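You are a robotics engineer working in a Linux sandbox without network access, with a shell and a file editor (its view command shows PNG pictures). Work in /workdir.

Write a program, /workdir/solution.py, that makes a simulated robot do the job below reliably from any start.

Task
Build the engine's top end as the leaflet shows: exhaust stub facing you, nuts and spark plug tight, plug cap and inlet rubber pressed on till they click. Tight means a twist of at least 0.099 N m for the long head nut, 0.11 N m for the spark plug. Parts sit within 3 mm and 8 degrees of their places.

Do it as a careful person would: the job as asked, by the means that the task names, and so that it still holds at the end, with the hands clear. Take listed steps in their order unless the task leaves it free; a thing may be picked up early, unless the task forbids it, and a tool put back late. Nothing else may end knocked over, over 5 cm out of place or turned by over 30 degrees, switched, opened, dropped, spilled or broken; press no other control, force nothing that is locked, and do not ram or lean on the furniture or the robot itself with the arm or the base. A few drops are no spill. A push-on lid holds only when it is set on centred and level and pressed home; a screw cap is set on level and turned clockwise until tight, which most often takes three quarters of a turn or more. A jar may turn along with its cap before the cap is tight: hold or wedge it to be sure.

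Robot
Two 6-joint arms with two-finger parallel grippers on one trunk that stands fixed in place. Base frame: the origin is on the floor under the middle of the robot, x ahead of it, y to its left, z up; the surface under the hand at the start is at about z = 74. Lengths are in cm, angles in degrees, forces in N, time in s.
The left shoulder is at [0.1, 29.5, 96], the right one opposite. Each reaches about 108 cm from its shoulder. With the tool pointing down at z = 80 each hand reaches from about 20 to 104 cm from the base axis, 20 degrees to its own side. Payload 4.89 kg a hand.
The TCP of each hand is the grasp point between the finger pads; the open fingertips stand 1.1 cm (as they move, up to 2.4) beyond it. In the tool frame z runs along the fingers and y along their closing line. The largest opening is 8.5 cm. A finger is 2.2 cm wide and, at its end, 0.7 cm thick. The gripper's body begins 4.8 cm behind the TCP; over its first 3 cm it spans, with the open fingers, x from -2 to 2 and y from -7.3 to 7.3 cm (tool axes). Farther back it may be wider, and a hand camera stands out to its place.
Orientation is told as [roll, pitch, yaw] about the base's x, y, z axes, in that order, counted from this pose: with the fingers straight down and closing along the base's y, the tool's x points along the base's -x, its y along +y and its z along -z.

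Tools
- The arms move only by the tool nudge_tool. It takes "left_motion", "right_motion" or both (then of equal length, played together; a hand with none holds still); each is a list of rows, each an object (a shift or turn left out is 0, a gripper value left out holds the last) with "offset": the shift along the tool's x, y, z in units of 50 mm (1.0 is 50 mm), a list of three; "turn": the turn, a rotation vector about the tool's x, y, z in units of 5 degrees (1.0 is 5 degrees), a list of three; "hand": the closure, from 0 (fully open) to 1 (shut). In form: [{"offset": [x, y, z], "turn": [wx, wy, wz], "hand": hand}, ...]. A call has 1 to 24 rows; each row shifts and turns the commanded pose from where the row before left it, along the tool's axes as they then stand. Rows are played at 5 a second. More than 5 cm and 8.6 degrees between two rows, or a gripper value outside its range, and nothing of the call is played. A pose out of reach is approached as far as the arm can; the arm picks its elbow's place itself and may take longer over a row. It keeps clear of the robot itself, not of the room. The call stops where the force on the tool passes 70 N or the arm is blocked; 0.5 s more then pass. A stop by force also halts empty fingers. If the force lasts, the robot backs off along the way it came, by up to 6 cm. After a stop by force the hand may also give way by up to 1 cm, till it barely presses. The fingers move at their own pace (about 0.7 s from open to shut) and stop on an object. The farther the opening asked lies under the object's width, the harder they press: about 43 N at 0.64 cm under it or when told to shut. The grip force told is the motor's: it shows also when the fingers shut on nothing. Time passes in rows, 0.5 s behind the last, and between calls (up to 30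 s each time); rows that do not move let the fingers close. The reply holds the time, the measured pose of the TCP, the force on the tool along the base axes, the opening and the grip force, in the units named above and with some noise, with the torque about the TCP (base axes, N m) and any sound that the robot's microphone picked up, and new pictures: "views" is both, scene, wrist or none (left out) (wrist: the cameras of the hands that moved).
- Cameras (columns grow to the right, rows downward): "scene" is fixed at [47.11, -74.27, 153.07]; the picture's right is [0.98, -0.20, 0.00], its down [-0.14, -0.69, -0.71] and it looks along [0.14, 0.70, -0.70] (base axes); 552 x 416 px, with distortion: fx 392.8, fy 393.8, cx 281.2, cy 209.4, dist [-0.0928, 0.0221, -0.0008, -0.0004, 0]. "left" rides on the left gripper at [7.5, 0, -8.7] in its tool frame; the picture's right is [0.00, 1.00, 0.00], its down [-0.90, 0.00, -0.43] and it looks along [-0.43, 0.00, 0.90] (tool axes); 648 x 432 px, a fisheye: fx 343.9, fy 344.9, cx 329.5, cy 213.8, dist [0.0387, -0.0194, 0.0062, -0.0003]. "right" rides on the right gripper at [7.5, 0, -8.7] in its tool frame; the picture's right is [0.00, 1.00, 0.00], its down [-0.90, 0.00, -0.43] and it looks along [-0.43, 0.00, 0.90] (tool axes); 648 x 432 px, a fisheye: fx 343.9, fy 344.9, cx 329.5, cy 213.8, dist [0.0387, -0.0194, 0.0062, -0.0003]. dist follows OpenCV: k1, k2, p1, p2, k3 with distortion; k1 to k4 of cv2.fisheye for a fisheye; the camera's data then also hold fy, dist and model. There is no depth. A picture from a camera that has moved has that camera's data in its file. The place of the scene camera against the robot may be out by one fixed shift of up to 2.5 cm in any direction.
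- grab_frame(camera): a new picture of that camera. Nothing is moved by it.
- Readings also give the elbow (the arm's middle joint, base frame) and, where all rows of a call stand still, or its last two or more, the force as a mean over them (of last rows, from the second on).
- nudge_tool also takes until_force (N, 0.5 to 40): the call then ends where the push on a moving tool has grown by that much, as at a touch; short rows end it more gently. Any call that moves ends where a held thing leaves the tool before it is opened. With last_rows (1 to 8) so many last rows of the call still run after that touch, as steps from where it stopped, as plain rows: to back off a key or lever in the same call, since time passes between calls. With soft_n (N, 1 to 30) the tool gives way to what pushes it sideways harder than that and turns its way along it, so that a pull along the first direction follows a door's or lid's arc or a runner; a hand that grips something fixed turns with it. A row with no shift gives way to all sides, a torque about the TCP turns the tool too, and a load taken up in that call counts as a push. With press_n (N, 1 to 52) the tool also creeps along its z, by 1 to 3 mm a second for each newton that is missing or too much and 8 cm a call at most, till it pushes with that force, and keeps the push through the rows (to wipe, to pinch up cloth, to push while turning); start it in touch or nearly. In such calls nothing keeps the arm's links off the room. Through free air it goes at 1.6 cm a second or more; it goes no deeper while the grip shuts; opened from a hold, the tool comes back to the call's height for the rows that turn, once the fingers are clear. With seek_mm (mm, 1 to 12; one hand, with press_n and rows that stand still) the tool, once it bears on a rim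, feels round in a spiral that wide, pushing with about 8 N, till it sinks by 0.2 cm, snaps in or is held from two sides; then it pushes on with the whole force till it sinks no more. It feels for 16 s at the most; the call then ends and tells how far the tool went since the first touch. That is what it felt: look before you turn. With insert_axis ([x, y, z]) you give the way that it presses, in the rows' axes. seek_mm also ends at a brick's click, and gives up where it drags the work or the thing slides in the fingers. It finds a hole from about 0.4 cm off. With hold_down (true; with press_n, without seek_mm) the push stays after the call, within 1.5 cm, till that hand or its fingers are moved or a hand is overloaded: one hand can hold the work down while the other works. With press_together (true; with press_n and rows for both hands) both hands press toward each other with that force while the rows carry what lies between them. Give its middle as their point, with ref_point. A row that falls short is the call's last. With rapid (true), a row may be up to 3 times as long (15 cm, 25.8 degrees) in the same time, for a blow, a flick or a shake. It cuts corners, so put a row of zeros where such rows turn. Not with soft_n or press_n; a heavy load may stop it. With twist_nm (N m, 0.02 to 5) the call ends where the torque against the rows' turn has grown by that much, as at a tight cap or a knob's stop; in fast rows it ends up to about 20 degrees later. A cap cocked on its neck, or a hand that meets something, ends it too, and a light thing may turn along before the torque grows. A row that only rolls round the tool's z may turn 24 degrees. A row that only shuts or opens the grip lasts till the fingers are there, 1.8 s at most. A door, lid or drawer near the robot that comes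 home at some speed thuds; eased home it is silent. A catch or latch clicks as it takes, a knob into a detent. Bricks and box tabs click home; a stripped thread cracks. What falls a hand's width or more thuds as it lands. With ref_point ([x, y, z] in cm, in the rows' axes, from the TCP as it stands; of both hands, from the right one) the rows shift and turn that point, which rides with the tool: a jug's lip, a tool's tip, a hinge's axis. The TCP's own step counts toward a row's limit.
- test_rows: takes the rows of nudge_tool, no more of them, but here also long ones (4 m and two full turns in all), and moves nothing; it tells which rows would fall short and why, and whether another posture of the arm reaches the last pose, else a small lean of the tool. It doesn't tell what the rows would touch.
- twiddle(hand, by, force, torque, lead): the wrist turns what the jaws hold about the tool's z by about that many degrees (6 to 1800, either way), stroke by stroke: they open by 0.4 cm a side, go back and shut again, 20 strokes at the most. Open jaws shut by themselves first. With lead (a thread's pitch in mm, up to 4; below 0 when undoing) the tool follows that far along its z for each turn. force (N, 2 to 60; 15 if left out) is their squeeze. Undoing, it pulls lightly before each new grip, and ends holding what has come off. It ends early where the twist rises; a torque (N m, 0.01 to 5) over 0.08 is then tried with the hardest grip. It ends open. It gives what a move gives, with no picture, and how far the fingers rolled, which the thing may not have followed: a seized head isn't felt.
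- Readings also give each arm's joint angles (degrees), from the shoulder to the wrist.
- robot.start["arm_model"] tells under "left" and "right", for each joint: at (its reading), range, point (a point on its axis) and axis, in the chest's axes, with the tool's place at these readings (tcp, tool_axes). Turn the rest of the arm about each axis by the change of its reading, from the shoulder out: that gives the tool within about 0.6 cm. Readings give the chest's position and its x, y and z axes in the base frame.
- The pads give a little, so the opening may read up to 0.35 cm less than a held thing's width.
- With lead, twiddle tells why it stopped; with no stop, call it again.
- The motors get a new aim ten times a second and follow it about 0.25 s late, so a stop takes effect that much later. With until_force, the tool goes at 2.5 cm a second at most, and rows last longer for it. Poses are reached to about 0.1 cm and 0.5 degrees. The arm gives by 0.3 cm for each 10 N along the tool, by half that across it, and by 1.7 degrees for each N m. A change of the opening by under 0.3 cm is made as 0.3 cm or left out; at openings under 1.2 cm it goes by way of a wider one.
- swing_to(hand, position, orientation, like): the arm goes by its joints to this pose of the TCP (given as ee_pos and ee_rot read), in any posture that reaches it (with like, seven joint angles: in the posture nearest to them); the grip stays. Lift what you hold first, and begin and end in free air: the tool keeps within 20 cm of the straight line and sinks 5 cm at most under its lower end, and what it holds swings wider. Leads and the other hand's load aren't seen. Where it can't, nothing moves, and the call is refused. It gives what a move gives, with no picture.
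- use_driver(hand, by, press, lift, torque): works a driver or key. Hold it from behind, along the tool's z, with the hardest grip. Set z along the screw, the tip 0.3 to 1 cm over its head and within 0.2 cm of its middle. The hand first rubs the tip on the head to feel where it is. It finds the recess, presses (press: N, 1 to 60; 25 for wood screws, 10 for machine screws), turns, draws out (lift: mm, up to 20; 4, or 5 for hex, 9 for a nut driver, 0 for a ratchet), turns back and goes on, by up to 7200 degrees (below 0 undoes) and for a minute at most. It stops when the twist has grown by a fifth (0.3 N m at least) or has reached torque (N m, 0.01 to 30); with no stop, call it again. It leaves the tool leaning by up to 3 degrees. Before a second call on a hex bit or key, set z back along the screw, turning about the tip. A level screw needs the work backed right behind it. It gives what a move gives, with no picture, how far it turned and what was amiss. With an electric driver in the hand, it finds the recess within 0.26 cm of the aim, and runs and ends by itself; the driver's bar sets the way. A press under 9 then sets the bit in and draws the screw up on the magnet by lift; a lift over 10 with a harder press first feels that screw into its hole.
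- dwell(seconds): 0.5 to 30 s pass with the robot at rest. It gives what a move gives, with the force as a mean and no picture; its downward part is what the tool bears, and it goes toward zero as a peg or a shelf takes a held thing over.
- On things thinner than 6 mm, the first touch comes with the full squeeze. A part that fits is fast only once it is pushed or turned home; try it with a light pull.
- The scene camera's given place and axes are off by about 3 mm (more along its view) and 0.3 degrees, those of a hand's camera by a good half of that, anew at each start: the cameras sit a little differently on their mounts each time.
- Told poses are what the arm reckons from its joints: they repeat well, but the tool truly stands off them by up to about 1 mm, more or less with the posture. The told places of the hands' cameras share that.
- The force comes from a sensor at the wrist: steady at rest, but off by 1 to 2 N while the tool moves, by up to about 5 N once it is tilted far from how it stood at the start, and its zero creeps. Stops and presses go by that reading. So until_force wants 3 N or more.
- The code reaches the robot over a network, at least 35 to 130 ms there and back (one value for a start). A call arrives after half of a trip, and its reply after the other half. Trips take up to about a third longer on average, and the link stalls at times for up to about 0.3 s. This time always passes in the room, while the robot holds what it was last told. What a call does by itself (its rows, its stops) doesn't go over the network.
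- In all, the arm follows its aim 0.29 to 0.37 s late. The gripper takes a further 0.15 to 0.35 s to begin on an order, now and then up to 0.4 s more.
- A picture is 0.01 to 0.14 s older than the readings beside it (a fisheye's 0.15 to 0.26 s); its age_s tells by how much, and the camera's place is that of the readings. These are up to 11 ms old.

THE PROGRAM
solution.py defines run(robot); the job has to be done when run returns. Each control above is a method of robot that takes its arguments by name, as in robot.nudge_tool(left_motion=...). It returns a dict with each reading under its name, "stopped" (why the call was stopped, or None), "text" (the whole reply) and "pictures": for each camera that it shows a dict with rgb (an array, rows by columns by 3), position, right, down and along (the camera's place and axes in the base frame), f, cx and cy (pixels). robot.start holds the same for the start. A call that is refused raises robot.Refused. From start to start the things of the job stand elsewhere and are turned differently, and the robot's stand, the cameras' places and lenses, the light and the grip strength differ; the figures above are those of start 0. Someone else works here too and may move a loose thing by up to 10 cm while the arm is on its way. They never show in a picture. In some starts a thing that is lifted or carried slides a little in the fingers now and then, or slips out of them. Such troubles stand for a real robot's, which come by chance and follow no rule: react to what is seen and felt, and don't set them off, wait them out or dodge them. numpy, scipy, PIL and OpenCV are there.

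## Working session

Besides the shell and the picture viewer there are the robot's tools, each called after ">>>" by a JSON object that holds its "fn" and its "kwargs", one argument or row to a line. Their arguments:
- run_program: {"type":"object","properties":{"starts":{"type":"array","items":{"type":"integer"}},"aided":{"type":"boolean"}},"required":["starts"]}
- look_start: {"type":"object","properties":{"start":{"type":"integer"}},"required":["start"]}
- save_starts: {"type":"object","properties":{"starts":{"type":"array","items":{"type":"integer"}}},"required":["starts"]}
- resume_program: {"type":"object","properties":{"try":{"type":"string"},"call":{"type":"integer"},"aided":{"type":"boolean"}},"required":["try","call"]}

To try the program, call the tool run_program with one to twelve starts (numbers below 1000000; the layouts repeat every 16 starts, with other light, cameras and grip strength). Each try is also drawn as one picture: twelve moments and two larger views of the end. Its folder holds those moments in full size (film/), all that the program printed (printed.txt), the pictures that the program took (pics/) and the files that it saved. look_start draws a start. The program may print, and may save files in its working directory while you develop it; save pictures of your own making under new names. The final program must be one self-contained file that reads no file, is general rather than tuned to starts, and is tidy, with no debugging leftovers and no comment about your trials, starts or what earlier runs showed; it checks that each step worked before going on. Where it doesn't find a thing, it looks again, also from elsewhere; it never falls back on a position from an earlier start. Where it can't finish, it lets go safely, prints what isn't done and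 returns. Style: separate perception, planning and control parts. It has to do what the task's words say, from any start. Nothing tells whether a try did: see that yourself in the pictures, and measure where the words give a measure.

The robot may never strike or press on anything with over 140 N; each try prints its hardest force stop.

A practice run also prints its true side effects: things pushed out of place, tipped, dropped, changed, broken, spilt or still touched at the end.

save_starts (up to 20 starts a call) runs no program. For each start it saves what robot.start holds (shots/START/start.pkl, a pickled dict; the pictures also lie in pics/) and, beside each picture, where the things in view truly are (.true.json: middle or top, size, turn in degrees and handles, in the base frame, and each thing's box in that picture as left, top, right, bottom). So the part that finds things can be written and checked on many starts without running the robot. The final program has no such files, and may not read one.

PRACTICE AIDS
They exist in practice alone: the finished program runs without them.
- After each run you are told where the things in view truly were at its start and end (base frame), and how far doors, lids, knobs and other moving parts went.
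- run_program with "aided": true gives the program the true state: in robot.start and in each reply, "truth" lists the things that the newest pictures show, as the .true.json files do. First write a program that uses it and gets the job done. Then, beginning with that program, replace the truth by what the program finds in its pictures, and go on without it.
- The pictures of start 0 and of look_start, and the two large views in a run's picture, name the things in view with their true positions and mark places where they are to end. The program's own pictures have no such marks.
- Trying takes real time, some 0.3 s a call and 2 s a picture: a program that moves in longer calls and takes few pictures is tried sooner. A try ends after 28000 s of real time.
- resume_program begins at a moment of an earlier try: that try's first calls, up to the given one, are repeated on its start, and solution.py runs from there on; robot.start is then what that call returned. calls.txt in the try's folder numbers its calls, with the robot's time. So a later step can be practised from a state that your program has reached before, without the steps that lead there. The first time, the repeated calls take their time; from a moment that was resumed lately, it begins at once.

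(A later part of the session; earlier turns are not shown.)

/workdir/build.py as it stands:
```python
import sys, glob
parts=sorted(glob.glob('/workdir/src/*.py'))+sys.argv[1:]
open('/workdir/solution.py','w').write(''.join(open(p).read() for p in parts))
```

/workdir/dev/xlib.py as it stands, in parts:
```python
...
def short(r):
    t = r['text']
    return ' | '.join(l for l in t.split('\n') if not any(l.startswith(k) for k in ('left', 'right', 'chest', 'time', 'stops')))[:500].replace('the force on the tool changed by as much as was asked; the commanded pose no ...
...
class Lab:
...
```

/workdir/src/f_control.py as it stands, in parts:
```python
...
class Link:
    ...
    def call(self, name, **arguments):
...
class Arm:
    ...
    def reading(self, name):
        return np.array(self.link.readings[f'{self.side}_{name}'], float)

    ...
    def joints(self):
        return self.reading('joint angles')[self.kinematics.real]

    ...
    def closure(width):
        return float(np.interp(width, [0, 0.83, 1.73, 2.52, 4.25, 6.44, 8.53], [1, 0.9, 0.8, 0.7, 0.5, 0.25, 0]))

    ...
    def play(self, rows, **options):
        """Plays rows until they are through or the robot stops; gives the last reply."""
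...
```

```bash
cd /workdir; grep -n "====\|-- screw\|done screw" runs/019_start7/log.txt | cut -c1-100; sed -n '/==== head nut/,$p' runs/019_start7/log.txt | head -150 | cut -c1-200 | sed -n 15,135p
```

```text
24:  30   45.6 ==== inlet rubber (0.0, -9.82)
45:  58  132.4 ==== dowel (-2.9, 2.9)
88: 115  256.7 ==== dowel (2.9, -2.9)
125: 161  361.1 ==== green gasket (0.0, 0.0)
145: 189  413.8 ==== barrel (0.0, 0.0)
169: 220  488.8 ==== copper gasket (0.0, 0.0)
189: 246  533.1 ==== head (0.0, 0.0)
209: 272  576.4 ==== washer (-2.9, 2.9)
228: 299  625.8 ==== washer (2.9, -2.9)
249: 329  685.2 ==== washer (2.9, 2.9)
268: 355  731.2 ==== washer (-2.9, -2.9)
287: 381  782.0 ==== head nut (-2.9, 2.9)
306: 407  834.8 -- screw
407: 604 1201.3 done screw None
408: 604 1201.3 ==== head nut (2.9, -2.9)
428: 640 1277.4 -- screw
531: 847 1655.0 done screw None
532: 847 1655.0 ==== head nut (2.9, 2.9)
551: 875 1720.5 -- screw
644:1044 2060.7 done screw None
645:1044 2060.7 ==== head nut (-2.9, -2.9)
664:1076 2126.8 -- screw
744:1210 2428.3 done screw None
745:1210 2428.3 ==== spark plug (0.0, 0.0)
764:1238 2483.8 -- screw
812:1306 2664.7 done screw None
813:1306 2664.7 ==== plug cap (0.0, 0.0)
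 403  830.5    . r 7 {'until_force': 4} [ 71.61   3.79 100.09] w 1.48 g 35.6 F [-1.3 -2.7 -2.7] Tz -0.2 stopped in row 7 (right hand): TOUCH
 403  830.5 lowered [ 0.03 -0.02 23.23] click False
 404  832.0    . r 2  [ 71.61   3.79 100.1 ] w 2.48 g 0.1 F [-1.3 -2.7 -3.1] Tz -0.17 
 407  834.8 engine v91 s0.60 n146 d[-0.01 -0.23 -0.  ] y0.12
 407  834.8 ON v91 head nut s0.65 n216 off[0.   0.17 1.17] lean0.4
 407  834.8 -- screw
 408  848.7    . r 23  [ 71.59   5.89 106.4 ] w 2.48 g 0.0 F [0.5 0.2 0.1] Tz -0.01 
 410  849.8 engine v92 s0.69 n983 d[ 0.01 -0.   -0.  ] y0.60
 412  853.6    . r 7 {'until_force': 5} [ 71.51   5.83 100.64] w 2.48 g 0.1 F [ 0.3 -0.2  0.7] Tz 0.01 
 413  855.3    . r 2  [ 71.55   5.91 100.67] w 1.44 g 36.1 F [1.5 2.6 0.4] Tz 0.01 
 414  860.1    . r 20 {'twist_nm': 0.1} [ 71.6    5.89 100.62] w 1.32 g 36.2 F [3.  3.7 0.5] Tz 0.03 
 415  864.8    . r 16  [ 71.57   5.81 100.63] w 2.4 g 0.0 F [ 0.4 -0.1  0.5] Tz -0.01 
 416  866.4    . r 2  [ 71.57   5.86 100.64] w 1.28 g 35.3 F [1.  2.3 0.3] Tz -0.01 
 417  871.1    . r 20 {'twist_nm': 0.1} [ 71.62   5.9  100.58] w 1.28 g 35.8 F [2.3 2.9 0.1] Tz 0.0 
 418  875.4    . r 16  [ 71.6    5.77 100.65] w 2.4 g 0.0 F [0.7 0.1 0. ] Tz -0.01 
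 419  877.2    . r 2  [ 71.6    5.86 100.65] w 1.28 g 36.0 F [1.8 2.5 0.4] Tz -0.02 
 420  883.1    . r 20 {'twist_nm': 0.1} [ 71.6    5.87 100.61] w 1.28 g 35.6 F [2.8 2.8 0.2] Tz 0.0 
 421  887.4    . r 16  [ 71.56   5.77 100.6 ] w 2.4 g 0.0 F [0.4 0.2 0. ] Tz 0.0 
 422  889.2    . r 2  [ 71.56   5.88 100.63] w 1.28 g 35.7 F [1.2 2.7 0.2] Tz 0.01 
 423  893.9    . r 20 {'twist_nm': 0.1} [ 71.65   5.91 100.58] w 1.28 g 35.4 F [2.  2.5 0.2] Tz 0.01 
 424  898.2    . r 16  [ 71.6    5.82 100.65] w 2.4 g 0.0 F [0.5 0.3 0. ] Tz 0.02 
 425  900.0    . r 2  [ 71.62   5.87 100.65] w 1.28 g 36.2 F [2.8 2.9 0.1] Tz 0.02 
 426  904.7    . r 20 {'twist_nm': 0.1} [ 71.61   5.87 100.6 ] w 1.28 g 35.6 F [2.2 2.9 0.1] Tz 0.03 
 427  909.0    . r 16  [ 71.55   5.77 100.61] w 2.4 g 0.1 F [0.4 0.4 0.5] Tz 0.0 
 428  910.8    . r 2  [ 71.57   5.85 100.6 ] w 1.28 g 35.8 F [1.8 3.4 0.2] Tz -0.01 
 429  915.5    . r 20 {'twist_nm': 0.1} [ 71.63   5.88 100.54] w 1.28 g 35.8 F [2.8 2.9 0.2] Tz 0.01 
 430  919.9    . r 16  [ 71.55   5.82 100.64] w 2.4 g 0.1 F [0.3 0.5 0.2] Tz 0.0 
 431  921.4    . r 2  [ 71.57   5.88 100.62] w 1.28 g 35.9 F [1.3 2.7 0.2] Tz -0.02 
 432  926.9    . r 20 {'twist_nm': 0.1} [ 71.63   5.9  100.58] w 1.28 g 35.4 F [2.4 3.  0.2] Tz -0.01 
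 433  931.3    . r 16  [ 71.59   5.8  100.64] w 2.4 g 0.1 F [0.5 0.3 0.5] Tz -0.02 
 434  933.0    . r 2  [ 71.58   5.87 100.62] w 1.28 g 35.9 F [1.4 2.9 0.4] Tz 0.0 
 435  937.7    . r 20 {'twist_nm': 0.1} [ 71.6    5.87 100.58] w 1.28 g 35.9 F [2.3 3.3 0.1] Tz 0.0 
 436  942.1    . r 16  [ 71.54   5.79 100.58] w 2.4 g 0.0 F [0.7 0.2 0.2] Tz -0.01 
 437  943.8    . r 2  [ 71.56   5.89 100.63] w 1.28 g 35.4 F [1.9 3.2 0.2] Tz -0.01 
 438  948.5    . r 20 {'twist_nm': 0.1} [ 71.63   5.89 100.55] w 1.28 g 36.2 F [4.9 5.6 0.2] Tz 0.01 
 439  953.3    . r 16  [ 71.54   5.78 100.63] w 2.4 g 0.2 F [0.3 0.4 0.1] Tz -0.01 
 440  955.0    . r 2  [ 71.57   5.86 100.65] w 1.28 g 36.0 F [1.5 3.  0.2] Tz -0.01 
 441  959.8    . r 20 {'twist_nm': 0.1} [ 71.62   5.88 100.6 ] w 1.28 g 35.1 F [3.  2.9 0.4] Tz 0.01 
 442  964.5    . r 16  [ 71.56   5.82 100.66] w 2.4 g 0.1 F [0.4 0.3 0.1] Tz 0.01 
 443  966.0    . r 2  [ 71.59   5.88 100.65] w 1.28 g 35.9 F [1.1 2.4 0. ] Tz 0.01 
 444  970.9    . r 20 {'twist_nm': 0.1} [ 71.63   5.89 100.61] w 1.28 g 35.7 F [2.4 3.4 0.2] Tz 0.02 
 445  975.0    . r 16  [ 71.58   5.76 100.61] w 2.4 g 0.1 F [0.7 0.2 0. ] Tz 0.0 
 446  976.8    . r 2  [ 71.59   5.86 100.63] w 1.28 g 36.2 F [1.7 2.8 0.1] Tz 0.0 
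 447  981.5    . r 20 {'twist_nm': 0.1} [ 71.6    5.87 100.58] w 1.28 g 35.9 F [2.8 3.8 0.6] Tz 0.01 
 448  986.2    . r 16  [ 71.55   5.78 100.7 ] w 2.4 g 0.1 F [0.4 0.  0. ] Tz -0.02 
 449  988.0    . r 2  [ 71.57   5.85 100.69] w 1.28 g 35.4 F [1.5 2.8 0.2] Tz -0.01 
 450  992.8    . r 20 {'twist_nm': 0.1} [ 71.61   5.87 100.65] w 1.28 g 35.6 F [3.2 3.  0.5] Tz -0.01 
 451  997.6    . r 16  [ 71.59   5.8  100.64] w 2.4 g 0.0 F [0.3 0.2 0.2] Tz -0.02 
 452  999.3    . r 2  [ 71.58   5.84 100.63] w 1.28 g 36.2 F [0.9 2.8 0. ] Tz -0.01 
 453 1004.0    . r 20 {'twist_nm': 0.1} [ 71.62   5.86 100.59] w 1.28 g 35.6 F [2.9 4.  0.1] Tz 0.01 
 454 1008.8    . r 16  [ 71.57   5.77 100.6 ] w 2.4 g 0.0 F [0.3 0.4 0.3] Tz -0.01 
 455 1010.3    . r 2  [ 71.58   5.88 100.59] w 1.28 g 36.3 F [1.6 2.5 0.6] Tz 0.0 
 456 1015.1    . r 20 {'twist_nm': 0.1} [ 71.61   5.89 100.55] w 1.28 g 35.5 F [3.1 3.3 0.3] Tz 0.02 
 457 1019.9    . r 16  [ 71.58   5.77 100.66] w 2.4 g 0.1 F [0.4 0.4 0.4] Tz 0.0 
 458 1021.4    . r 2  [ 71.57   5.89 100.64] w 1.28 g 35.8 F [2.6 2.6 0.1] Tz -0.01 
 459 1026.3    . r 20 {'twist_nm': 0.1} [ 71.61   5.9  100.6 ] w 1.28 g 35.8 F [3.2 3.1 0.1] Tz 0.01 
 460 1030.6    . r 16  [ 71.54   5.76 100.6 ] w 2.4 g 0.0 F [0.3 0.3 0.4] Tz 0.0 
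 461 1032.1    . r 2  [ 71.58   5.87 100.6 ] w 1.28 g 35.8 F [2.6 3.2 0.3] Tz -0.01 
 462 1036.9    . r 20 {'twist_nm': 0.1} [ 71.62   5.89 100.56] w 1.28 g 36.1 F [3.  3.1 0.2] Tz 0.01 
 463 1041.2    . r 16  [ 71.53   5.8  100.63] w 2.4 g 0.1 F [0.2 0.2 0.3] Tz 0.01 
 464 1043.0    . r 2  [ 71.55   5.89 100.64] w 1.28 g 36.1 F [1.5 2.6 0.4] Tz 0.0 
 465 1047.1    . r 20 {'twist_nm': 0.1} [ 71.6    5.91 100.6 ] w 1.28 g 35.6 F [0.8 0.7 0.1] Tz -0.1 stopped in row 17 (right hand): the torque grew by the amount asked; the commanded pose is now the 
 465 1047.1 -- tighten
 466 1050.1    . r 9  [ 71.53   5.78 100.66] w 2.4 g 0.1 F [0.7 0.1 0.2] Tz 0.0 
 471 1055.5 twist -0.000
 472 1057.0    . r 2  [ 71.61   5.86 100.6 ] w 1.28 g 35.5 F [2.4 2.8 0. ] Tz -0.03 
 478 1063.4 twist 0.053
 484 1069.7 twist 0.059
 490 1076.0 twist 0.071
 496 1082.3 twist 0.089
 502 1088.6 twist 0.114
 508 1094.9 twist 0.126
 514 1101.3 twist 0.120
 520 1107.6 twist 0.130
 520 1107.6 done tighten False
 521 1108.7    . r 2  [ 71.59   5.79 100.56] w 1.44 g 35.7 F [-0.1  0.4  0.1] Tz 0.12 
 522 1109.6    . r 8 {'twist_nm': 0.1} [ 71.59   5.79 100.56] w 1.44 g 35.6 F [ 0.   0.3 -0.1] Tz 0.03 stopped in row 2 (right hand): the torque grew by the amount asked; the commanded pose is now the
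 522 1109.6 -- tighten
 523 1110.9    . r 1  [ 71.59   5.79 100.56] w 2.4 g 0.1 F [0.1 0.  0.1] Tz 0.01 
 528 1116.3 twist 0.008
 529 1117.8    . r 2  [ 71.59   5.79 100.56] w 1.44 g 35.5 F [ 0.7 -0.2  0.1] Tz 0.07 
 535 1124.2 twist 0.118
 541 1130.5 twist 0.096
 547 1136.8 twist 0.066
 553 1143.1 twist 0.006
 553 1143.1 done tighten False
 554 1144.2    . r 2  [ 71.56   5.8  100.56] w 1.48 g 35.5 F [-0.8  0.2  0.5] Tz -0.01 
 555 1145.1    . r 5 {'twist_nm': 0.1} [ 71.56   5.8  100.56] w 1.48 g 36.0 F [ 0.2  0.3 -0.2] Tz -0.18 stopped in row 2 (right hand): the torque grew by the amount asked; the commanded pose is now th
 555 1145.1 -- tighten
 556 1147.8    . r 9  [ 71.57   5.8  100.58] w 2.4 g 0.1 F [ 0.4 -0.1 -0.2] Tz -0.02 
 561 1153.2 twist -0.012
 562 1154.9    . r 2  [ 71.62   5.84 100.59] w 1.48 g 35.7 F [1.8 1.8 0.7] Tz -0.01 
 568 1161.2 twist -0.006
 574 1167.5 twist -0.016
 580 1173.8 twist -0.054
 586 1180.2 twist -0.105
 586 1180.2 done tighten False
 587 1181.3    . r 2  [ 71.61   5.82 100.6 ] w 1.36 g 35.9 F [3.3 2.8 0. ] Tz -0.11 
 588 1182.5    . r 11 {'twist_nm': 0.1} [ 71.62   5.77 100.61] w 1.32 g 35.0 F [1.6 0.1 0.1] Tz -0.02 stopped in row 4 (right hand): the torque grew by the amount asked; the commanded pose is now the 
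 588 1182.5 -- tighten
 589 1183.8    . r 1  [ 71.62   5.76 100.61] w 2.44 g 0.1 F [ 0.6 -0.1 -0.2] Tz -0.01 
 594 1189.2 twist -0.016
 595 1190.8    . r 2  [ 71.62   5.76 100.61] w 1.32 g 35.9 F [0.6 0.7 0.1] Tz 0.02 
 601 1197.0 twist 0.178
 602 1198.0 done tighten True
 603 1199.5    . r 2  [ 71.62   5.8  100.61] w 2.48 g 0.0 F [ 0.4 -0.2 -0.1] Tz -0.02 
 604 1201.3 done screw None
 604 1201.3 ==== head nut (2.9, -2.9)
 604 1201.3 plan left cost 0.32 lean 30 open 2.8 direct True
 607 1219.6    . l 9  [ 61.18 -23.07  83.02] w 8.52 g 0.2 F [-0.1  1.5 -0.1] Tz -0.01 
 610 1226.6    . l 21  [ 63.65 -24.64  83.66] w 8.52 g 0.0 F [-0.2  0.8 -0.6] Tz 0.06 
 612 1227.7 detect head nut v[93, 94]: [ 62.02 -28.47  75.54] c0.71 s0.77 z-0.00
 612 1227.7 plan left cost 0.22 lean 30 open 2.8 direct True
 613 1238.2    . l 24  [ 60.9  -27.9   90.71] w 2.84 g 0.1 F [ 0.7  0.3 -0.5] Tz -0.01 
 616 1241.6 again v95 s0.95/0.77 d[-0.07  0.03 -0.  ]
 621 1248.6    . l 7 {'until_force': 5} [ 60.48 -27.95  77.73] w 2.84 g 0.1 F [0.6 0.6 0.5] Tz -0.03 
 622 1250.4    . l 2  [ 60.48 -27.94  77.62] w 1.48 g 36.4 F [0.1 0.4 0.7] Tz -0.01 
 626 1254.5 held v96 s0.48 n150 d[ 0.04 -0.    0.  ] a0.1
 630 1264.4 held v97 s0.81 n149 d[ 0.01  0.01 -0.  ] a0.4
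 630 1264.4 engine v97 s0.83 n115 d[-0.01 -0.07  0.  ] y0.29
 634 1269.4 aimed lean 60 err [ 0.01 -0.02  0.03]
```

```bash
cd /workdir; ls runs/019_start7 | head -20; ls runs/019_start7/pics | tail -4; cat runs/019_start7/printed.txt | head; sed -n '462,470p' runs/019_start7/calls.txt | cut -c1-200; python3 -c "
import json
d=json.load(open('shots/7/pics/000_scene.true.json'))
print(type(d)); 
for t in (d if isinstance(d,list) else d.get('things',d)):
    if 'nut' in str(t)[:60]: print(t)
" | head -3; cat dev/xlib.py | cut -c1-220 | head -60
```

```text
calls.txt
film
film.png
log.txt
pics
printed.txt
solution.py
views.pkl
933_right.json
933_right.png
937_left.json
937_left.png
dowel: the fingers met something on their way down
dowel: the dowel has moved
The top end is built.
calls 1340 views 127 real 4939 cpu 235
462 1036.9 s nudge_tool
463 1041.2 s nudge_tool
464 1043.0 s nudge_tool
465 1047.1 s nudge_tool
466 1050.1 s nudge_tool
467 1051.2 s dwell
468 1052.3 s dwell
469 1053.3 s dwell
470 1054.4 s dwell
<class 'dict'>
{'name': 'long head nut', 'centre': [62.0, -28.4, 75.5], 'size': [1.3, 1.5, 2.8], 'yaw': -138.0, 'tilt': 90, 'foot_top_z': [74.9, 76.2], 'box': [309, 323, 323, 331]}
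{'name': 'long head nut', 'centre': [86.2, -6.0, 74.6], 'size': [1.3, 1.5, 2.8], 'yaw': 120.0, 'tilt': 90, 'foot_top_z': [74.0, 75.3], 'box': [328, 234, 336, 244]}


# ---- dev helpers
import pickle
np.set_printoptions(precision=3, suppress=True, linewidth=170)
SHOTS = {}
def keep(name, view):
    SHOTS[name] = dict(rgb=view.rgb.astype(np.uint8), f=view.focal[0], fy=view.focal[1], cx=view.centre[0], cy=view.centre[1], dist=view.distortion, camera=view.camera, tool=view.tool, width=view.width)
    return view
def dump():
    pickle.dump(SHOTS, open('shots.pkl', 'wb'))
def short(r):
    t = r['text']
    return ' | '.join(l for l in t.split('\n') if not any(l.startswith(k) for k in ('left', 'right', 'chest', 'time', 'stops')))[:500].replace('the force on the tool changed by as much as was asked; the commanded pose no
def say(tag, arm, r=None):
    print(tag, 't%.1f' % arm.link.readings['time'], arm.tool[:3, 3], 'w%.2f' % arm.width, 'F', arm.force, 'T', arm.reading('wrist_torque'), 'g', arm.reading('grasp_force'), short(r) if r else '')
def calibrate(arm):
    v = arm.look(); f = EdgeFitter(open_pad_edges(), [v], riding=True, hand=False)
    g = np.array([[x, y, z] for x in np.arange(-.5, .51, .05) for y in np.arange(-.5, .51, .05) for z in (-.4, -.2, 0, .2, .4)])
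    r = f.refine(f.search([np.eye(4)], g, 1.0)[0][1], [.3, .3, .3, .15, .15, .15], reaches=(3, 2, 2, 1.5), about=CAMERA_MOUNT[:3, 3])
    arm.mount = inverse(r.pose) @ CAMERA_MOUNT
    print(arm.side, 'mount', arm.mount[:3, 3])
def box_spheres(kind, place):
    lo, hi = kind.shape.box
    g = np.array(list(itertools.product(*[np.linspace(a, b, 3) for a, b in zip(lo, hi)])))
    return np.c_[apply(place, g), np.zeros(len(g))]
class Lab:
    def __init__(self, robot):
        self.link = Link(robot)
        if 'arm_model' not in self.link.readings: self.link.readings['arm_model'] = MODEL0
        self.L, self.R = Arm(self.link, 'left'), Arm(self.link, 'right')
        self.things = {}
    def planner(self, arm, width=None, without=()):
        other = self.L if arm is self.R else self.R
        c, r = other.kinematics.body(other.joints, hand_spheres(other.width)[-4:])
        hand = hand_spheres(arm.width) if width is None else np.vstack([hand_spheres(arm.width), hand_spheres(width)])
        if arm.load: hand = np.vstack([hand, box_spheres(*arm.load)])
        return Planner(arm.kinematics, hand, Obstacles(74.0, [(k.shape, p) for n, (k, p) in self.things.items() if n not in without], c[0], r + 2))
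    def travel(self, arm, target, width=None):
        p = self.planner(arm, width); q = arm.kinematics.solve(target)[0]
        assert not np.isnan(q).any(), ('unreachable', target)
        route = p.route(arm.joints, q)
        assert route is not None, ('no route', p.clearance([arm.joints, q]))
        arm.follow(route, target, width); arm.settle(target)
def down(p, yaw=0, tilt=0):
    return upright(p, yaw) @ DOWN @ turn(Y, tilt)
def start0():
    e = upright((69.45, 2.9, 74), -0.15)
    b = upright((68.61, -36.08, 74), 8.3)
    t = dict(engine=(ENGINE, e), barrel=(BARREL, upright((55.6, 16.36, 74), -23.2)), head=(HEAD, upright((55.71, 35.14, 74), 136.2)), rubber=(RUBBER, shift(62.52, -16.12, 74)),
             board=(BOARD, b), rack=(RACK, upright((74.8, 30.04, 74), 13.75)), leaflet=(LEAFLET, upright((91.15, 1.7, 74), 1.7)),
             green=(GREEN, upright((76.5, 23.3, 75.7), 14)), copper=(COPPER, upright((73.1, 36.9, 75.7), 14)), dowel0=(DOWEL, shift(45.9, -21.7, 74)), dowel1=(DOWEL, shift(78.3, -27.1, 74.9)))
    for i, p in enumerate([(67.4, -27.7), (68.2, -33.2), (69.0, -38.6), (69.8, -44.1)]): t[f'washer{i}'] = WASHER, shift(*p, 75.7)
    for i, (x, y, a) in enumerate([(50.8, -21.2, 38), (78.8, -5.7, -177), (56.9, -8.5, 151), (83.3, -4.0, 151)]): t[f'nut{i}'] = NUT, upright((x, y, 74.65), a + 90) @ turn(Y, 90) @ shift(z=-1.4)
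    t['plug'] = PLUG, upright((60.9, 2.5, 75.05), 75) @ turn(Y, 90) @ shift(z=-2.95)
    t['cap'] = CAP, upright((59.4, -40.5, 75.95), -57) @ turn(Y, 90) @ shift(z=-2.4)
    return t
def grid(r, step, z=(0,)):
    a = np.arange(-r, r + 1e-6, step)
    return np.array([[x, y, h] for x in a for y in a for h in z])
```

```bash
cd /workdir; awk '$1>=780 && $1<=847' runs/019_start7/log.txt | cut -c1-150 | grep -v "r 16\|l 16" | tail -32; echo; awk '$1>=1010 && $1<=1044' runs/019_start7/log.txt | cut -c1-150 | tail -14; echo;  awk '$1>=1180 && $1<=1210' runs/019_start7/log.txt | cut -c1-150 | tail -14; echo; awk '$1>=1276' runs/019_start7/log.txt | cut -c1-170 | head -50
```

```text
 783 1579.5 twist 0.114
 789 1586.0 twist 0.136
 795 1592.3 twist 0.166
 795 1592.3 done tighten False
 796 1596.2    . l 14  [ 77.39  -0.04 100.62] w 2.44 g 0.1 F [ 0.3  0.1 -0.2] Tz 0.03 
 797 1597.8    . l 2  [ 77.38  -0.04 100.62] w 1.44 g 35.2 F [-0.8  0.7  0. ] Tz 0.06 
 798 1598.6    . l 20 {'twist_nm': 0.1} [ 77.38  -0.03 100.62] w 1.44 g 35.5 F [ 0.9  0.5 -0.9] Tz 0.0 stopped in row 2 (left hand): the torque grew b
 798 1598.6 -- tighten
 799 1600.0    . l 1  [ 77.38  -0.03 100.62] w 2.44 g 0.1 F [ 0.9  0.5 -1. ] Tz 0.01 
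 804 1605.3 twist 0.018
 805 1607.1    . l 2  [ 77.38  -0.03 100.63] w 1.44 g 35.4 F [ 1.6  0.2 -0.9] Tz 0.06 
 811 1613.4 twist 0.122
 817 1619.7 twist 0.086
 823 1626.0 twist 0.046
 829 1632.4 twist 0.002
 829 1632.4 done tighten False
 830 1633.5    . l 2  [ 77.35  -0.03 100.62] w 1.48 g 35.5 F [ 0.2  0.1 -1. ] Tz -0.02 
 831 1635.7    . l 17 {'twist_nm': 0.1} [ 77.33   0.   100.59] w 1.32 g 35.6 F [ 1.   1.1 -0.6] Tz 0.04 stopped in row 6 (left hand): the torque grew 
 831 1635.7 -- tighten
 832 1637.0    . l 1  [ 77.33   0.   100.59] w 2.44 g 0.1 F [ 1.1  0.6 -0.9] Tz 0.03 
 837 1642.4 twist 0.029
 838 1644.3    . l 2  [ 77.33   0.   100.59] w 1.32 g 35.4 F [ 1.1  0.6 -0.7] Tz 0.12 
 844 1650.7 twist 0.194
 845 1651.7 done tighten True
 846 1653.2    . l 2  [ 77.4   -0.06 100.6 ] w 2.44 g 0.1 F [ 0.8  0.5 -1.2] Tz 0.02 
 847 1655.0 done screw None
 847 1655.0 ==== head nut (2.9, 2.9)
 847 1655.0 plan right cost 0.29 lean 30 open 2.8 direct True

1026 2037.6 twist -0.019
1026 2037.6 done tighten False
1027 2038.8    . l 2  [ 77.38   5.9  100.59] w 1.44 g 35.7 F [ 2.3  3.  -1.3] Tz -0.03 
1028 2040.3    . l 7 {'twist_nm': 0.1} [ 77.3    5.84 100.58] w 1.32 g 35.6 F [ 0.2  1.  -1.7] Tz 0.03 stopped in row 5 (left hand): the torque grew b
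1028 2040.3 -- tighten
1029 2043.2    . l 9  [ 77.36   5.91 100.59] w 2.44 g 0.0 F [ 0.7  0.5 -1.7] Tz 0.01 
1034 2048.6 twist 0.018
1035 2050.2    . l 2  [ 77.37   5.91 100.59] w 1.28 g 35.7 F [-0.1  1.1 -1.2] Tz 0.04 
1041 2056.5 twist 0.187
1042 2057.4 done tighten True
1043 2058.9    . l 2  [ 77.38   5.9  100.59] w 2.44 g 0.1 F [-0.1  1.6 -1.6] Tz 0.02 
1044 2060.7 done screw None
1044 2060.7 ==== head nut (-2.9, -2.9)
1044 2060.7 plan right cost 1.23 lean 10 open 2.8 direct True

1191 2402.1 done tighten False
1192 2405.8    . r 13  [ 71.54  -0.01 100.59] w 2.48 g 0.0 F [ 0.6 -0.1 -1.1] Tz -0.02 
1193 2407.4    . r 2  [ 71.58   0.07 100.64] w 1.48 g 36.3 F [ 1.9  2.  -0.9] Tz -0.05 
1194 2408.9    . r 20 {'twist_nm': 0.1} [ 71.6    0.08 100.64] w 1.28 g 35.6 F [ 1.9 -0.2 -1.3] Tz -0.14 stopped in row 5 (right hand): the torque gre
1194 2408.9 -- tighten
1195 2410.5    . r 1  [ 71.59   0.08 100.64] w 2.4 g 0.1 F [ 0.5 -0.2 -1. ] Tz -0.01 
1200 2415.9 twist -0.020
1201 2417.4    . r 2  [ 71.59   0.08 100.64] w 1.28 g 35.8 F [-0.1 -0.6 -0.5] Tz -0.01 
1207 2423.7 twist 0.145
1208 2424.6 done tighten True
1209 2426.6    . r 2  [ 71.52   0.12 100.62] w 2.44 g 0.0 F [ 0.4  0.1 -1.4] Tz -0.01 
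1210 2428.3 done screw None
1210 2428.3 ==== spark plug (0.0, 0.0)
1210 2428.3 plan right cost 0.64 lean 20 open 2.5 direct True

1276 2624.6    . r 16  [ 74.51   2.9  100.47] w 3.4 g 0.1 F [ 0.3  0.  -1.3] Tz -0.01 
1277 2626.1    . r 2  [ 74.5    2.9  100.47] w 2.08 g 35.5 F [ 0.5  0.2 -1.2] Tz 0.0 
1278 2631.3    . r 20 {'twist_nm': 0.1} [ 74.51   2.89 100.43] w 2.08 g 36.4 F [ 1.2  0.4 -1.3] Tz -0.1 stopped in row 20 (right hand): the torque grew by the amount aske
1278 2631.3 -- tighten
1279 2634.2    . r 9  [ 74.5    2.9  100.44] w 3.4 g 0.0 F [ 0.3  0.  -1.4] Tz 0.01 
1284 2639.7 twist 0.010
1285 2641.4    . r 2  [ 74.51   2.9  100.44] w 2.08 g 36.0 F [ 0.6 -0.4 -1.7] Tz 0.01 
1291 2647.7 twist 0.120
1297 2654.0 twist 0.140
1303 2660.3 twist 0.172
1304 2661.3 done tighten True
1305 2663.0    . r 2  [ 74.51   2.9  100.44] w 3.4 g 0.0 F [ 0.6 -0.1 -1.3] Tz -0.01 
1306 2664.7 done screw None
1306 2664.7 ==== plug cap (0.0, 0.0)
1306 2664.7 plan right cost 0.81 lean 20 open 3.4 direct True
1307 2673.0    . r 24  [ 82.71 -18.35  83.34] w 8.48 g 0.1 F [1.2 0.4 0. ] Tz -0.02 
1310 2679.3    . r 20  [ 83.09 -19.55  83.21] w 8.48 g 0.0 F [ 0.1 -0.1 -0.7] Tz -0.01 
1312 2680.3 detect plug cap v[121, 122]: [ 78.85 -20.12  75.01] c0.75 s0.86 z0.00
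1312 2680.3 plan right cost 0.92 lean 20 open 3.4 direct True
1313 2687.5    . r 21  [ 78.18 -19.51  82.58] w 3.44 g 0.0 F [ 1.5 -0.1 -1.9] Tz -0.04 
1315 2688.5 again v123 s0.87/0.86 d[0.07 0.02 0.  ]
1317 2692.2    . r 7 {'until_force': 5} [ 78.22 -19.42  76.77] w 3.44 g 0.1 F [ 1.1  0.1 -1.6] Tz -0.03 
1318 2693.7    . r 2  [ 78.21 -19.42  76.78] w 2.08 g 35.8 F [ 0.8  0.3 -1.3] Tz -0.02 
1322 2697.8 held v124 s0.69 n138 d[-0.02 -0.   -0.  ] a0.4
1326 2708.1 held v125 s0.78 n138 d[-0.12 -0.01  0.29] a4.8
1326 2708.1 engine v125 s0.72 n159 d[ 0.01 -0.04 -0.  ] y0.05
1329 2711.3 held v126 s0.84 n80 d[-0.01  0.01 -0.  ] a0.1
1329 2711.3 engine v126 s0.79 n228 d[ 0.02 -0.03 -0.  ] y0.05
1330 2712.9 aimed lean 65 err [ 0.03 -0.01 -0.07]
1331 2714.8    . r 7 {'until_force': 4} [ 74.51   1.24 105.4 ] w 2.08 g 35.9 F [-1.6 -2.1 -5.2] Tz -0.17 stopped in row 7 (right hand): TOUCH
1332 2716.2    . r 3 {'until_force': 4} [ 74.53   1.22 105.41] w 2.08 g 35.7 F [-3.1 -1.3 -4.8] Tz -0.16 stopped in row 3 (right hand): TOUCH
1333 2722.8    . r 4 {'press_n': 8, 'seek_mm': 3} [ 74.42   1.28 102.53] w 2.08 g 35.5 F [-0.8 -3.1 -4. ] Tz -0.1 the right tool went since the first touch: [-0.06, 0.04,
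1333 2722.8 lowered [ 0.02  0.37 25.13] click False
1334 2725.1    . r 8 {'press_n': 8} [ 74.45   1.28 102.44] w 2.08 g 35.8 F [-1.7 -4.2  8.5] Tz -0.1 
1335 2727.5    . r 8 {'press_n': 15} [ 74.44   1.21 102.35] w 2.12 g 35.6 F [-1.9 -4.8 15.3] Tz -0.2 heard: snap
1336 2729.2    . r 2  [ 74.44   1.2  102.35] w 3.0 g 0.0 F [-0.8 -3.5 -6. ] Tz -0.08 
1339 2732.0 engine v127 s0.71 n202 d[ 0.05 -0.   -0.  ] y0.02
1339 2732.0 ON v127 plug cap s0.92 n144 off[-0.01  0.05 -0.03] lean0.9
```

```bash
cd /workdir; grep -n "^MODEL0" dev/xlib.py | cut -c1-100; ls dev; cat > dev/x20.py <<'EOF'


# ---- experiment: fast strokes, torque against the nut's angle
def nut(link):
    r = link.call('grab_frame', camera='scene')
    t = [t for t in r['truth'] if 'nut' in t['name'] and t['centre'][2] > 90]
    return [(k['yaw'], k['centre'][2], k.get('tilt')) for k in t]
def run(robot):
    lab = Lab(robot); link = lab.link; arm = lab.R
    print([k for k in robot.start.keys()])
    def show(tag, r=None, pic=True):
        print(tag, 't%.1f' % link.readings['time'], 'j6 %.1f' % arm.joints[5], 'w%.2f' % arm.width, 'g', arm.reading('grasp_force'), 'F', arm.force, 'Tz', arm.reading('wrist_torque')[2], nut(link) if pic else '', short(r)[:150] if r else '')
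    def roll(deg, step=24):
        n = math.ceil(abs(deg) / step); return [{'turn': [0, 0, deg / n / 5]}] * n
    shut, opn = [{'hand': 1.0}], [{'hand': arm.closure(2.3)}]
    r = link.call('grab_frame', camera='scene'); print([t for t in r['truth'] if 'nut' in t['name'] and t['centre'][2] > 90])
    show('start')
    for i in range(12):
        r = arm.play((shut + roll(120) + opn + roll(-120)) * 2, twist_nm=0.1); show('fast', r)
        if r['stopped']: break
    r = arm.play(opn + [{}]); show('open', r)
    j0 = robot.start['right_joint angles'][6]
    r = arm.play(roll(j0 - arm.joints[5])); show('back', r)
    for k in range(3):
        r = arm.play(shut + [{}]); show('shut', r)
        for i in range(14):
            r = arm.play(roll(3)); show('step', None)
        r = arm.play(opn + [{}]); show('open', r)
        r = arm.play(roll(-42 + 15)); show('back', r)
EOF
python3 build.py dev/xlib.py dev/x20.py; python3 -c "import solution"; sed -n '410,413p' runs/019_start7/calls.txt
```

```text
67:MODEL0 = {'left': {'at': [25.57, 3.25, 0.0, 83.38, 86.77, 90.0, 25.42], 'range': [[-170.0, 170.0]
ba.py
base0.py
ed.py
engines.pkl
lib.py
m_eng.py
m_parts.py
m_parts2.py
m_parts3.py
pads.py
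s1.py
show.py
surveys.pkl
t_cop.py
t_plan.py
t_rub.py
t_table.py
t_world.py
trace.py
world1.pkl
world10.pkl
world12.pkl
world14.pkl
world16.pkl
world18.pkl
world20.pkl
world23.pkl
world25.pkl
world27.pkl
world3.pkl
world5.pkl
world6.pkl
world8.pkl
x1.py
x2.py
x3.py
x4.py
x5.py
x6.py
xlib.py
410 849.9 s grab_frame
411 851.5 s nudge_tool
412 853.6 s nudge_tool
413 855.3 s nudge_tool
```

>>> {"fn": "resume_program", "kwargs": {
  "try": "019_start7",
  "call": 412,
  "aided": true
}}

```text
start 7: the program ran to its end; ended at 983 s after 126 calls; force stops 0; side effects: none; picture: runs/020_start7/film.png
truly, at the start (base frame, cm): green base gasket middle [81.1, 21.1, 75.8], turned -94.0 degrees; copper head gasket middle [82.0, 35.1, 75.8], turned -94.0 degrees; cylinder barrel middle [61.7, 24.8, 77.4], turned 132.0 degrees; cylinder head middle [62.9, 41.8, 75.3], turned 44.0 degrees; dowel sleeve middle [68.5, -6.2, 75.6], turned -10.0 degrees; dowel sleeve middle [57.5, -2.9, 74.8], turned 60.0 degrees; head washer middle [72.2, -27.2, 75.8], turned -81.0 degrees; head washer middle [73.0, -32.7, 75.8], turned -81.0 degrees; head washer middle [73.9, -38.1, 75.8], turned -81.0 degrees; head washer middle [74.7, -43.5, 75.8], turned -81.0 degrees; long head nut middle [62.0, -28.4, 75.5], turned -138.0 degrees; long head nut middle [86.2, -6.0, 74.6], turned 120.0 degrees; long head nut middle [72.1, -24.0, 75.5], turned 111.0 degrees; long head nut middle [63.1, -7.7, 74.6], turned 161.0 degrees; spark plug middle [71.7, -19.0, 75.0], turned 138.0 degrees; red plug cap middle [78.9, -20.1, 75.0], turned 138.0 degrees
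truly, at the end (base frame, cm): green base gasket middle [74.5, 3.0, 87.9], turned -90.0 degrees; copper head gasket middle [74.5, 3.0, 94.9], turned -91.0 degrees; cylinder barrel middle [73.2, 3.0, 91.4], turned -90.0 degrees; cylinder head middle [74.5, 2.9, 96.3], turned 91.0 degrees; dowel sleeve middle [77.4, 0.1, 88.1], turned -129.0 degrees; head washer middle [71.6, 5.8, 96.3], turned -88.0 degrees; head washer middle [77.4, 5.8, 96.3], turned -93.0 degrees; head washer middle [77.4, 0.0, 96.3], turned 100.0 degrees; long head nut middle [62.0, -28.4, 75.5], turned -137.0 degrees; long head nut middle [86.2, -6.0, 74.6], turned 120.0 degrees; long head nut middle [71.6, 5.9, 97.8], turned -105.0 degrees; long head nut middle [63.1, -7.7, 74.6], turned 161.0 degrees; spark plug middle [71.7, -19.0, 75.0], turned 138.0 degrees; red plug cap middle [78.9, -20.1, 75.0], turned 138.0 degrees; inlet rubber middle [74.5, -6.8, 87.5], turned -72.0 degrees; gasket rest middle [81.5, 28.1, 74.8], turned -94.0 degrees
.3 w1.48 g 36.1 F [0.3 0.5 0.2] Tz 0.19 [(-101.0, 97.8, 0)] 
step t950.2 j6 64.5 w1.48 g 36.4 F [0.2 0.6 0.2] Tz 0.17 [(-101.0, 97.8, 0)] 
step t951.2 j6 67.5 w1.48 g 35.9 F [0.3 0.3 0.4] Tz 0.14 [(-101.0, 97.8, 0)] 
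step t952.2 j6 70.5 w1.48 g 36.2 F [0.4 0.4 0.1] Tz 0.11 [(-101.0, 97.8, 0)] 
step t953.2 j6 73.5 w1.48 g 35.7 F [0.4 0.2 0.3] Tz 0.07 [(-101.0, 97.8, 0)] 
step t954.2 j6 76.8 w1.48 g 36.0 F [0.1 0.1 0.3] Tz 0.05 [(-101.0, 97.8, 0)] 
step t955.3 j6 79.5 w1.48 g 36.6 F [0.3 0.4 0. ] Tz 0.03 [(-101.0, 97.8, 0)] 
step t956.3 j6 82.8 w1.44 g 35.8 F [0.2 0.  0.1] Tz 0.0 [(-101.0, 97.8, 0)] 
step t957.3 j6 85.9 w1.44 g 36.1 F [0.4 0.3 0.2] Tz -0.01 [(-101.0, 97.8, 0)] 
step t958.3 j6 88.9 w1.40 g 35.6 F [0.3 0.  0.1] Tz -0.07 [(-101.0, 97.8, 0)] 
step t959.3 j6 91.8 w1.36 g 36.1 F [ 0.5  0.2 -0.2] Tz -0.1 [(-101.0, 97.8, 0)] 
step t960.4 j6 94.7 w1.32 g 35.7 F [0.1 0.3 0.1] Tz -0.1 [(-101.0, 97.8, 0)] 
step t961.4 j6 97.6 w1.28 g 35.7 F [0.6 0.5 0.3] Tz 0.14 [(-101.0, 97.8, 0)] 
open t962.8 j6 97.6 w2.32 g 0.1 F [0.3 0.  0.3] Tz 0.0 [(-101.0, 97.8, 0)] 
back t964.0 j6 70.9 w2.32 g 0.1 F [ 0.2  0.1 -0.1] Tz 0.01 [(-101.0, 97.8, 0)] 
shut t965.9 j6 71.0 w1.48 g 36.0 F [-1.1  0.2  0.8] Tz 0.03 [(-101.0, 97.8, 0)] 
step t966.9 j6 73.3 w1.48 g 36.0 F [0.2 0.3 0. ] Tz 0.07 [(-101.0, 97.8, 0)] 
step t968.0 j6 76.6 w1.48 g 36.3 F [0.3 0.2 0.4] Tz 0.07 [(-101.0, 97.8, 0)] 
step t969.0 j6 79.5 w1.48 g 35.8 F [ 0.6 -0.1  0.5] Tz 0.04 [(-101.0, 97.8, 0)] 
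step t970.1 j6 82.8 w1.44 g 36.4 F [0.  0.  0.3] Tz -0.03 [(-101.0, 97.8, 0)] 
step t971.1 j6 85.9 w1.40 g 35.7 F [0.4 0.3 0.2] Tz -0.04 [(-101.0, 97.8, 0)] 
step t972.1 j6 88.9 w1.40 g 35.2 F [ 0.2 -0.2  0. ] Tz -0.06 [(-101.0, 97.8, 0)] 
step t973.1 j6 91.8 w1.36 g 35.5 F [0.2 0.2 0.2] Tz -0.08 [(-101.0, 97.8, 0)] 
step t974.1 j6 94.7 w1.32 g 35.9 F [0.6 0.2 0. ] Tz -0.07 [(-101.0, 97.8, 0)] 
step t975.2 j6 97.5 w1.28 g 36.2 F [0.4 0.2 0.3] Tz 0.17 [(-101.0, 97.8, 0)] 
step t976.2 j6 100.1 w1.32 g 35.5 F [0.8 0.3 0.3] Tz 0.26 [(-101.0, 97.8, 0)] 
step t977.2 j6 103.2 w1.32 g 35.4 F [0.  0.4 0.8] Tz 0.33 [(-103.0, 97.8, 0)] 
step t978.2 j6 106.2 w1.36 g 35.9 F [0.5 0.4 0. ] Tz 0.31 [(-104.0, 97.8, 0)] 
step t979.4 j6 109.2 w1.40 g 35.9 F [0.3 0.2 0.6] Tz 0.31 [(-104.0, 97.8, 0)] 
step t980.4 j6 112.1 w1.40 g 35.3 F [0.6 0.1 0.8] Tz 0.31 [(-105.0, 97.8, 0)] 
open t982.0 j6 112.7 w2.28 g 0.1 F [0.4 0.2 0.5] Tz 0.0 [(-105.0, 97.8, 0)] 
back t983.2 j6 85.9 w2.28 g 0.0 F [0.1 0.2 0. ] Tz 0.01 [(-105.0, 97.8, 0)]
```

```bash
cd /workdir; cut -c1-210 runs/020_start7/printed.txt | sed -n 2,44p
```

```text
[{'name': 'long head nut', 'centre': [71.6, 5.9, 98.5], 'size': [1.3, 1.5, 2.8], 'yaw': -89.0, 'tilt': 0, 'foot_top_z': [97.1, 99.9]}]
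start t853.6 j6 40.9 w2.48 g 0.0 F [ 0.3 -0.2  0.7] Tz 0.01 [(-89.0, 98.5, 0)] 
fast t861.5 j6 41.1 w2.32 g 0.0 F [ 0.6 -0.2  0. ] Tz -0.01 [(17.0, 98.4, 0)] 
fast t869.3 j6 41.0 w2.32 g 0.0 F [0.3 0.  0.3] Tz -0.01 [(140.0, 98.4, 0)] 
fast t877.1 j6 41.1 w2.32 g 0.0 F [0.8 0.4 0.2] Tz -0.01 [(-103.0, 98.3, 0)] 
fast t885.2 j6 40.9 w2.32 g 0.2 F [ 0.5  0.1 -0.1] Tz -0.02 [(18.0, 98.2, 0)] 
fast t893.6 j6 41.0 w2.32 g 0.0 F [ 0.6  0.1 -0.1] Tz 0.0 [(141.0, 98.1, 0)] 
fast t901.2 j6 40.8 w2.32 g 0.0 F [0.1 0.1 0.2] Tz -0.01 [(-104.0, 98.0, 0)] 
fast t909.6 j6 41.1 w2.32 g 0.1 F [-0.1  0.2  0. ] Tz -0.01 [(20.0, 97.9, 0)] 
fast t917.2 j6 41.1 w2.32 g 0.0 F [0.1 0.3 0.2] Tz 0.0 [(140.0, 97.9, 0)] 
fast t923.5 j6 140.5 w2.32 g 0.0 F [0.  0.3 0. ] Tz 0.01 [(-93.0, 97.8, 0)] stopped in row 19 (right hand): the torque grew by the amount asked; the commanded pose is now the measured one
open t924.7 j6 140.3 w2.32 g 0.0 F [0.2 0.1 0.3] Tz 0.01 [(-93.0, 97.8, 0)] 
back t926.5 j6 40.8 w2.32 g 0.0 F [0.  0.4 0.5] Tz -0.01 [(-93.0, 97.8, 0)] 
shut t928.2 j6 40.8 w1.40 g 36.0 F [ 0.4 -0.4  0.4] Tz 0.04 [(-93.0, 97.8, 0)] 
step t929.2 j6 43.4 w1.40 g 35.4 F [-0.2 -0.1  0.2] Tz 0.22 [(-95.0, 97.8, 0)] 
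step t930.2 j6 46.1 w1.40 g 35.5 F [0.2 0.1 0.7] Tz 0.24 [(-98.0, 97.8, 0)] 
step t931.2 j6 49.3 w1.44 g 35.7 F [0.5 0.  0.6] Tz 0.23 [(-99.0, 97.8, 0)] 
step t932.2 j6 52.2 w1.44 g 35.6 F [0.1 0.4 0.3] Tz 0.22 [(-99.0, 97.8, 0)] 
step t933.3 j6 55.4 w1.48 g 35.8 F [0.7 0.4 0.3] Tz 0.23 [(-99.0, 97.8, 0)] 
step t934.3 j6 58.2 w1.48 g 35.7 F [0.5 0.4 0.5] Tz 0.18 [(-100.0, 97.8, 0)] 
step t935.3 j6 61.7 w1.48 g 36.2 F [0.7 0.3 0.8] Tz 0.15 [(-100.0, 97.8, 0)] 
step t936.4 j6 64.7 w1.48 g 35.1 F [0.3 0.2 0.6] Tz 0.12 [(-100.0, 97.8, 0)] 
step t937.4 j6 67.7 w1.48 g 35.9 F [0.2 0.5 0.3] Tz 0.15 [(-100.0, 97.8, 0)] 
step t938.5 j6 70.8 w1.48 g 35.5 F [0.  0.4 0.1] Tz 0.08 [(-100.0, 97.8, 0)] 
step t939.5 j6 73.7 w1.48 g 36.1 F [0.2 0.5 0.3] Tz 0.06 [(-100.0, 97.8, 0)] 
step t940.5 j6 76.7 w1.48 g 35.3 F [0.3 0.6 0.2] Tz 0.05 [(-100.0, 97.8, 0)] 
step t941.5 j6 79.8 w1.44 g 35.8 F [0.1 0.5 0.2] Tz 0.03 [(-100.0, 97.8, 0)] 
step t942.5 j6 82.6 w1.44 g 35.4 F [0.  0.1 0.2] Tz -0.02 [(-100.0, 97.8, 0)] 
open t944.2 j6 82.6 w2.32 g 0.1 F [-0.1  0.3  0.3] Tz 0.0 [(-100.0, 97.8, 0)] 
back t945.5 j6 55.8 w2.32 g 0.0 F [0.5 0.4 0.3] Tz 0.01 [(-100.0, 97.8, 0)] 
shut t947.1 j6 55.7 w1.48 g 35.8 F [ 0.3 -0.1  0.4] Tz 0.04 [(-100.0, 97.8, 0)] 
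step t948.1 j6 58.3 w1.48 g 36.3 F [-0.1  0.2  0.4] Tz 0.21 [(-101.0, 97.8, 0)] 
step t949.1 j6 61.3 w1.48 g 36.1 F [0.3 0.5 0.2] Tz 0.19 [(-101.0, 97.8, 0)] 
step t950.2 j6 64.5 w1.48 g 36.4 F [0.2 0.6 0.2] Tz 0.17 [(-101.0, 97.8, 0)] 
step t951.2 j6 67.5 w1.48 g 35.9 F [0.3 0.3 0.4] Tz 0.14 [(-101.0, 97.8, 0)] 
step t952.2 j6 70.5 w1.48 g 36.2 F [0.4 0.4 0.1] Tz 0.11 [(-101.0, 97.8, 0)] 
step t953.2 j6 73.5 w1.48 g 35.7 F [0.4 0.2 0.3] Tz 0.07 [(-101.0, 97.8, 0)] 
step t954.2 j6 76.8 w1.48 g 36.0 F [0.1 0.1 0.3] Tz 0.05 [(-101.0, 97.8, 0)] 
step t955.3 j6 79.5 w1.48 g 36.6 F [0.3 0.4 0. ] Tz 0.03 [(-101.0, 97.8, 0)] 
step t956.3 j6 82.8 w1.44 g 35.8 F [0.2 0.  0.1] Tz 0.0 [(-101.0, 97.8, 0)] 
step t957.3 j6 85.9 w1.44 g 36.1 F [0.4 0.3 0.2] Tz -0.01 [(-101.0, 97.8, 0)] 
step t958.3 j6 88.9 w1.40 g 35.6 F [0.3 0.  0.1] Tz -0.07 [(-101.0, 97.8, 0)] 
step t959.3 j6 91.8 w1.36 g 36.1 F [ 0.5  0.2 -0.2] Tz -0.1 [(-101.0, 97.8, 0)] 
```

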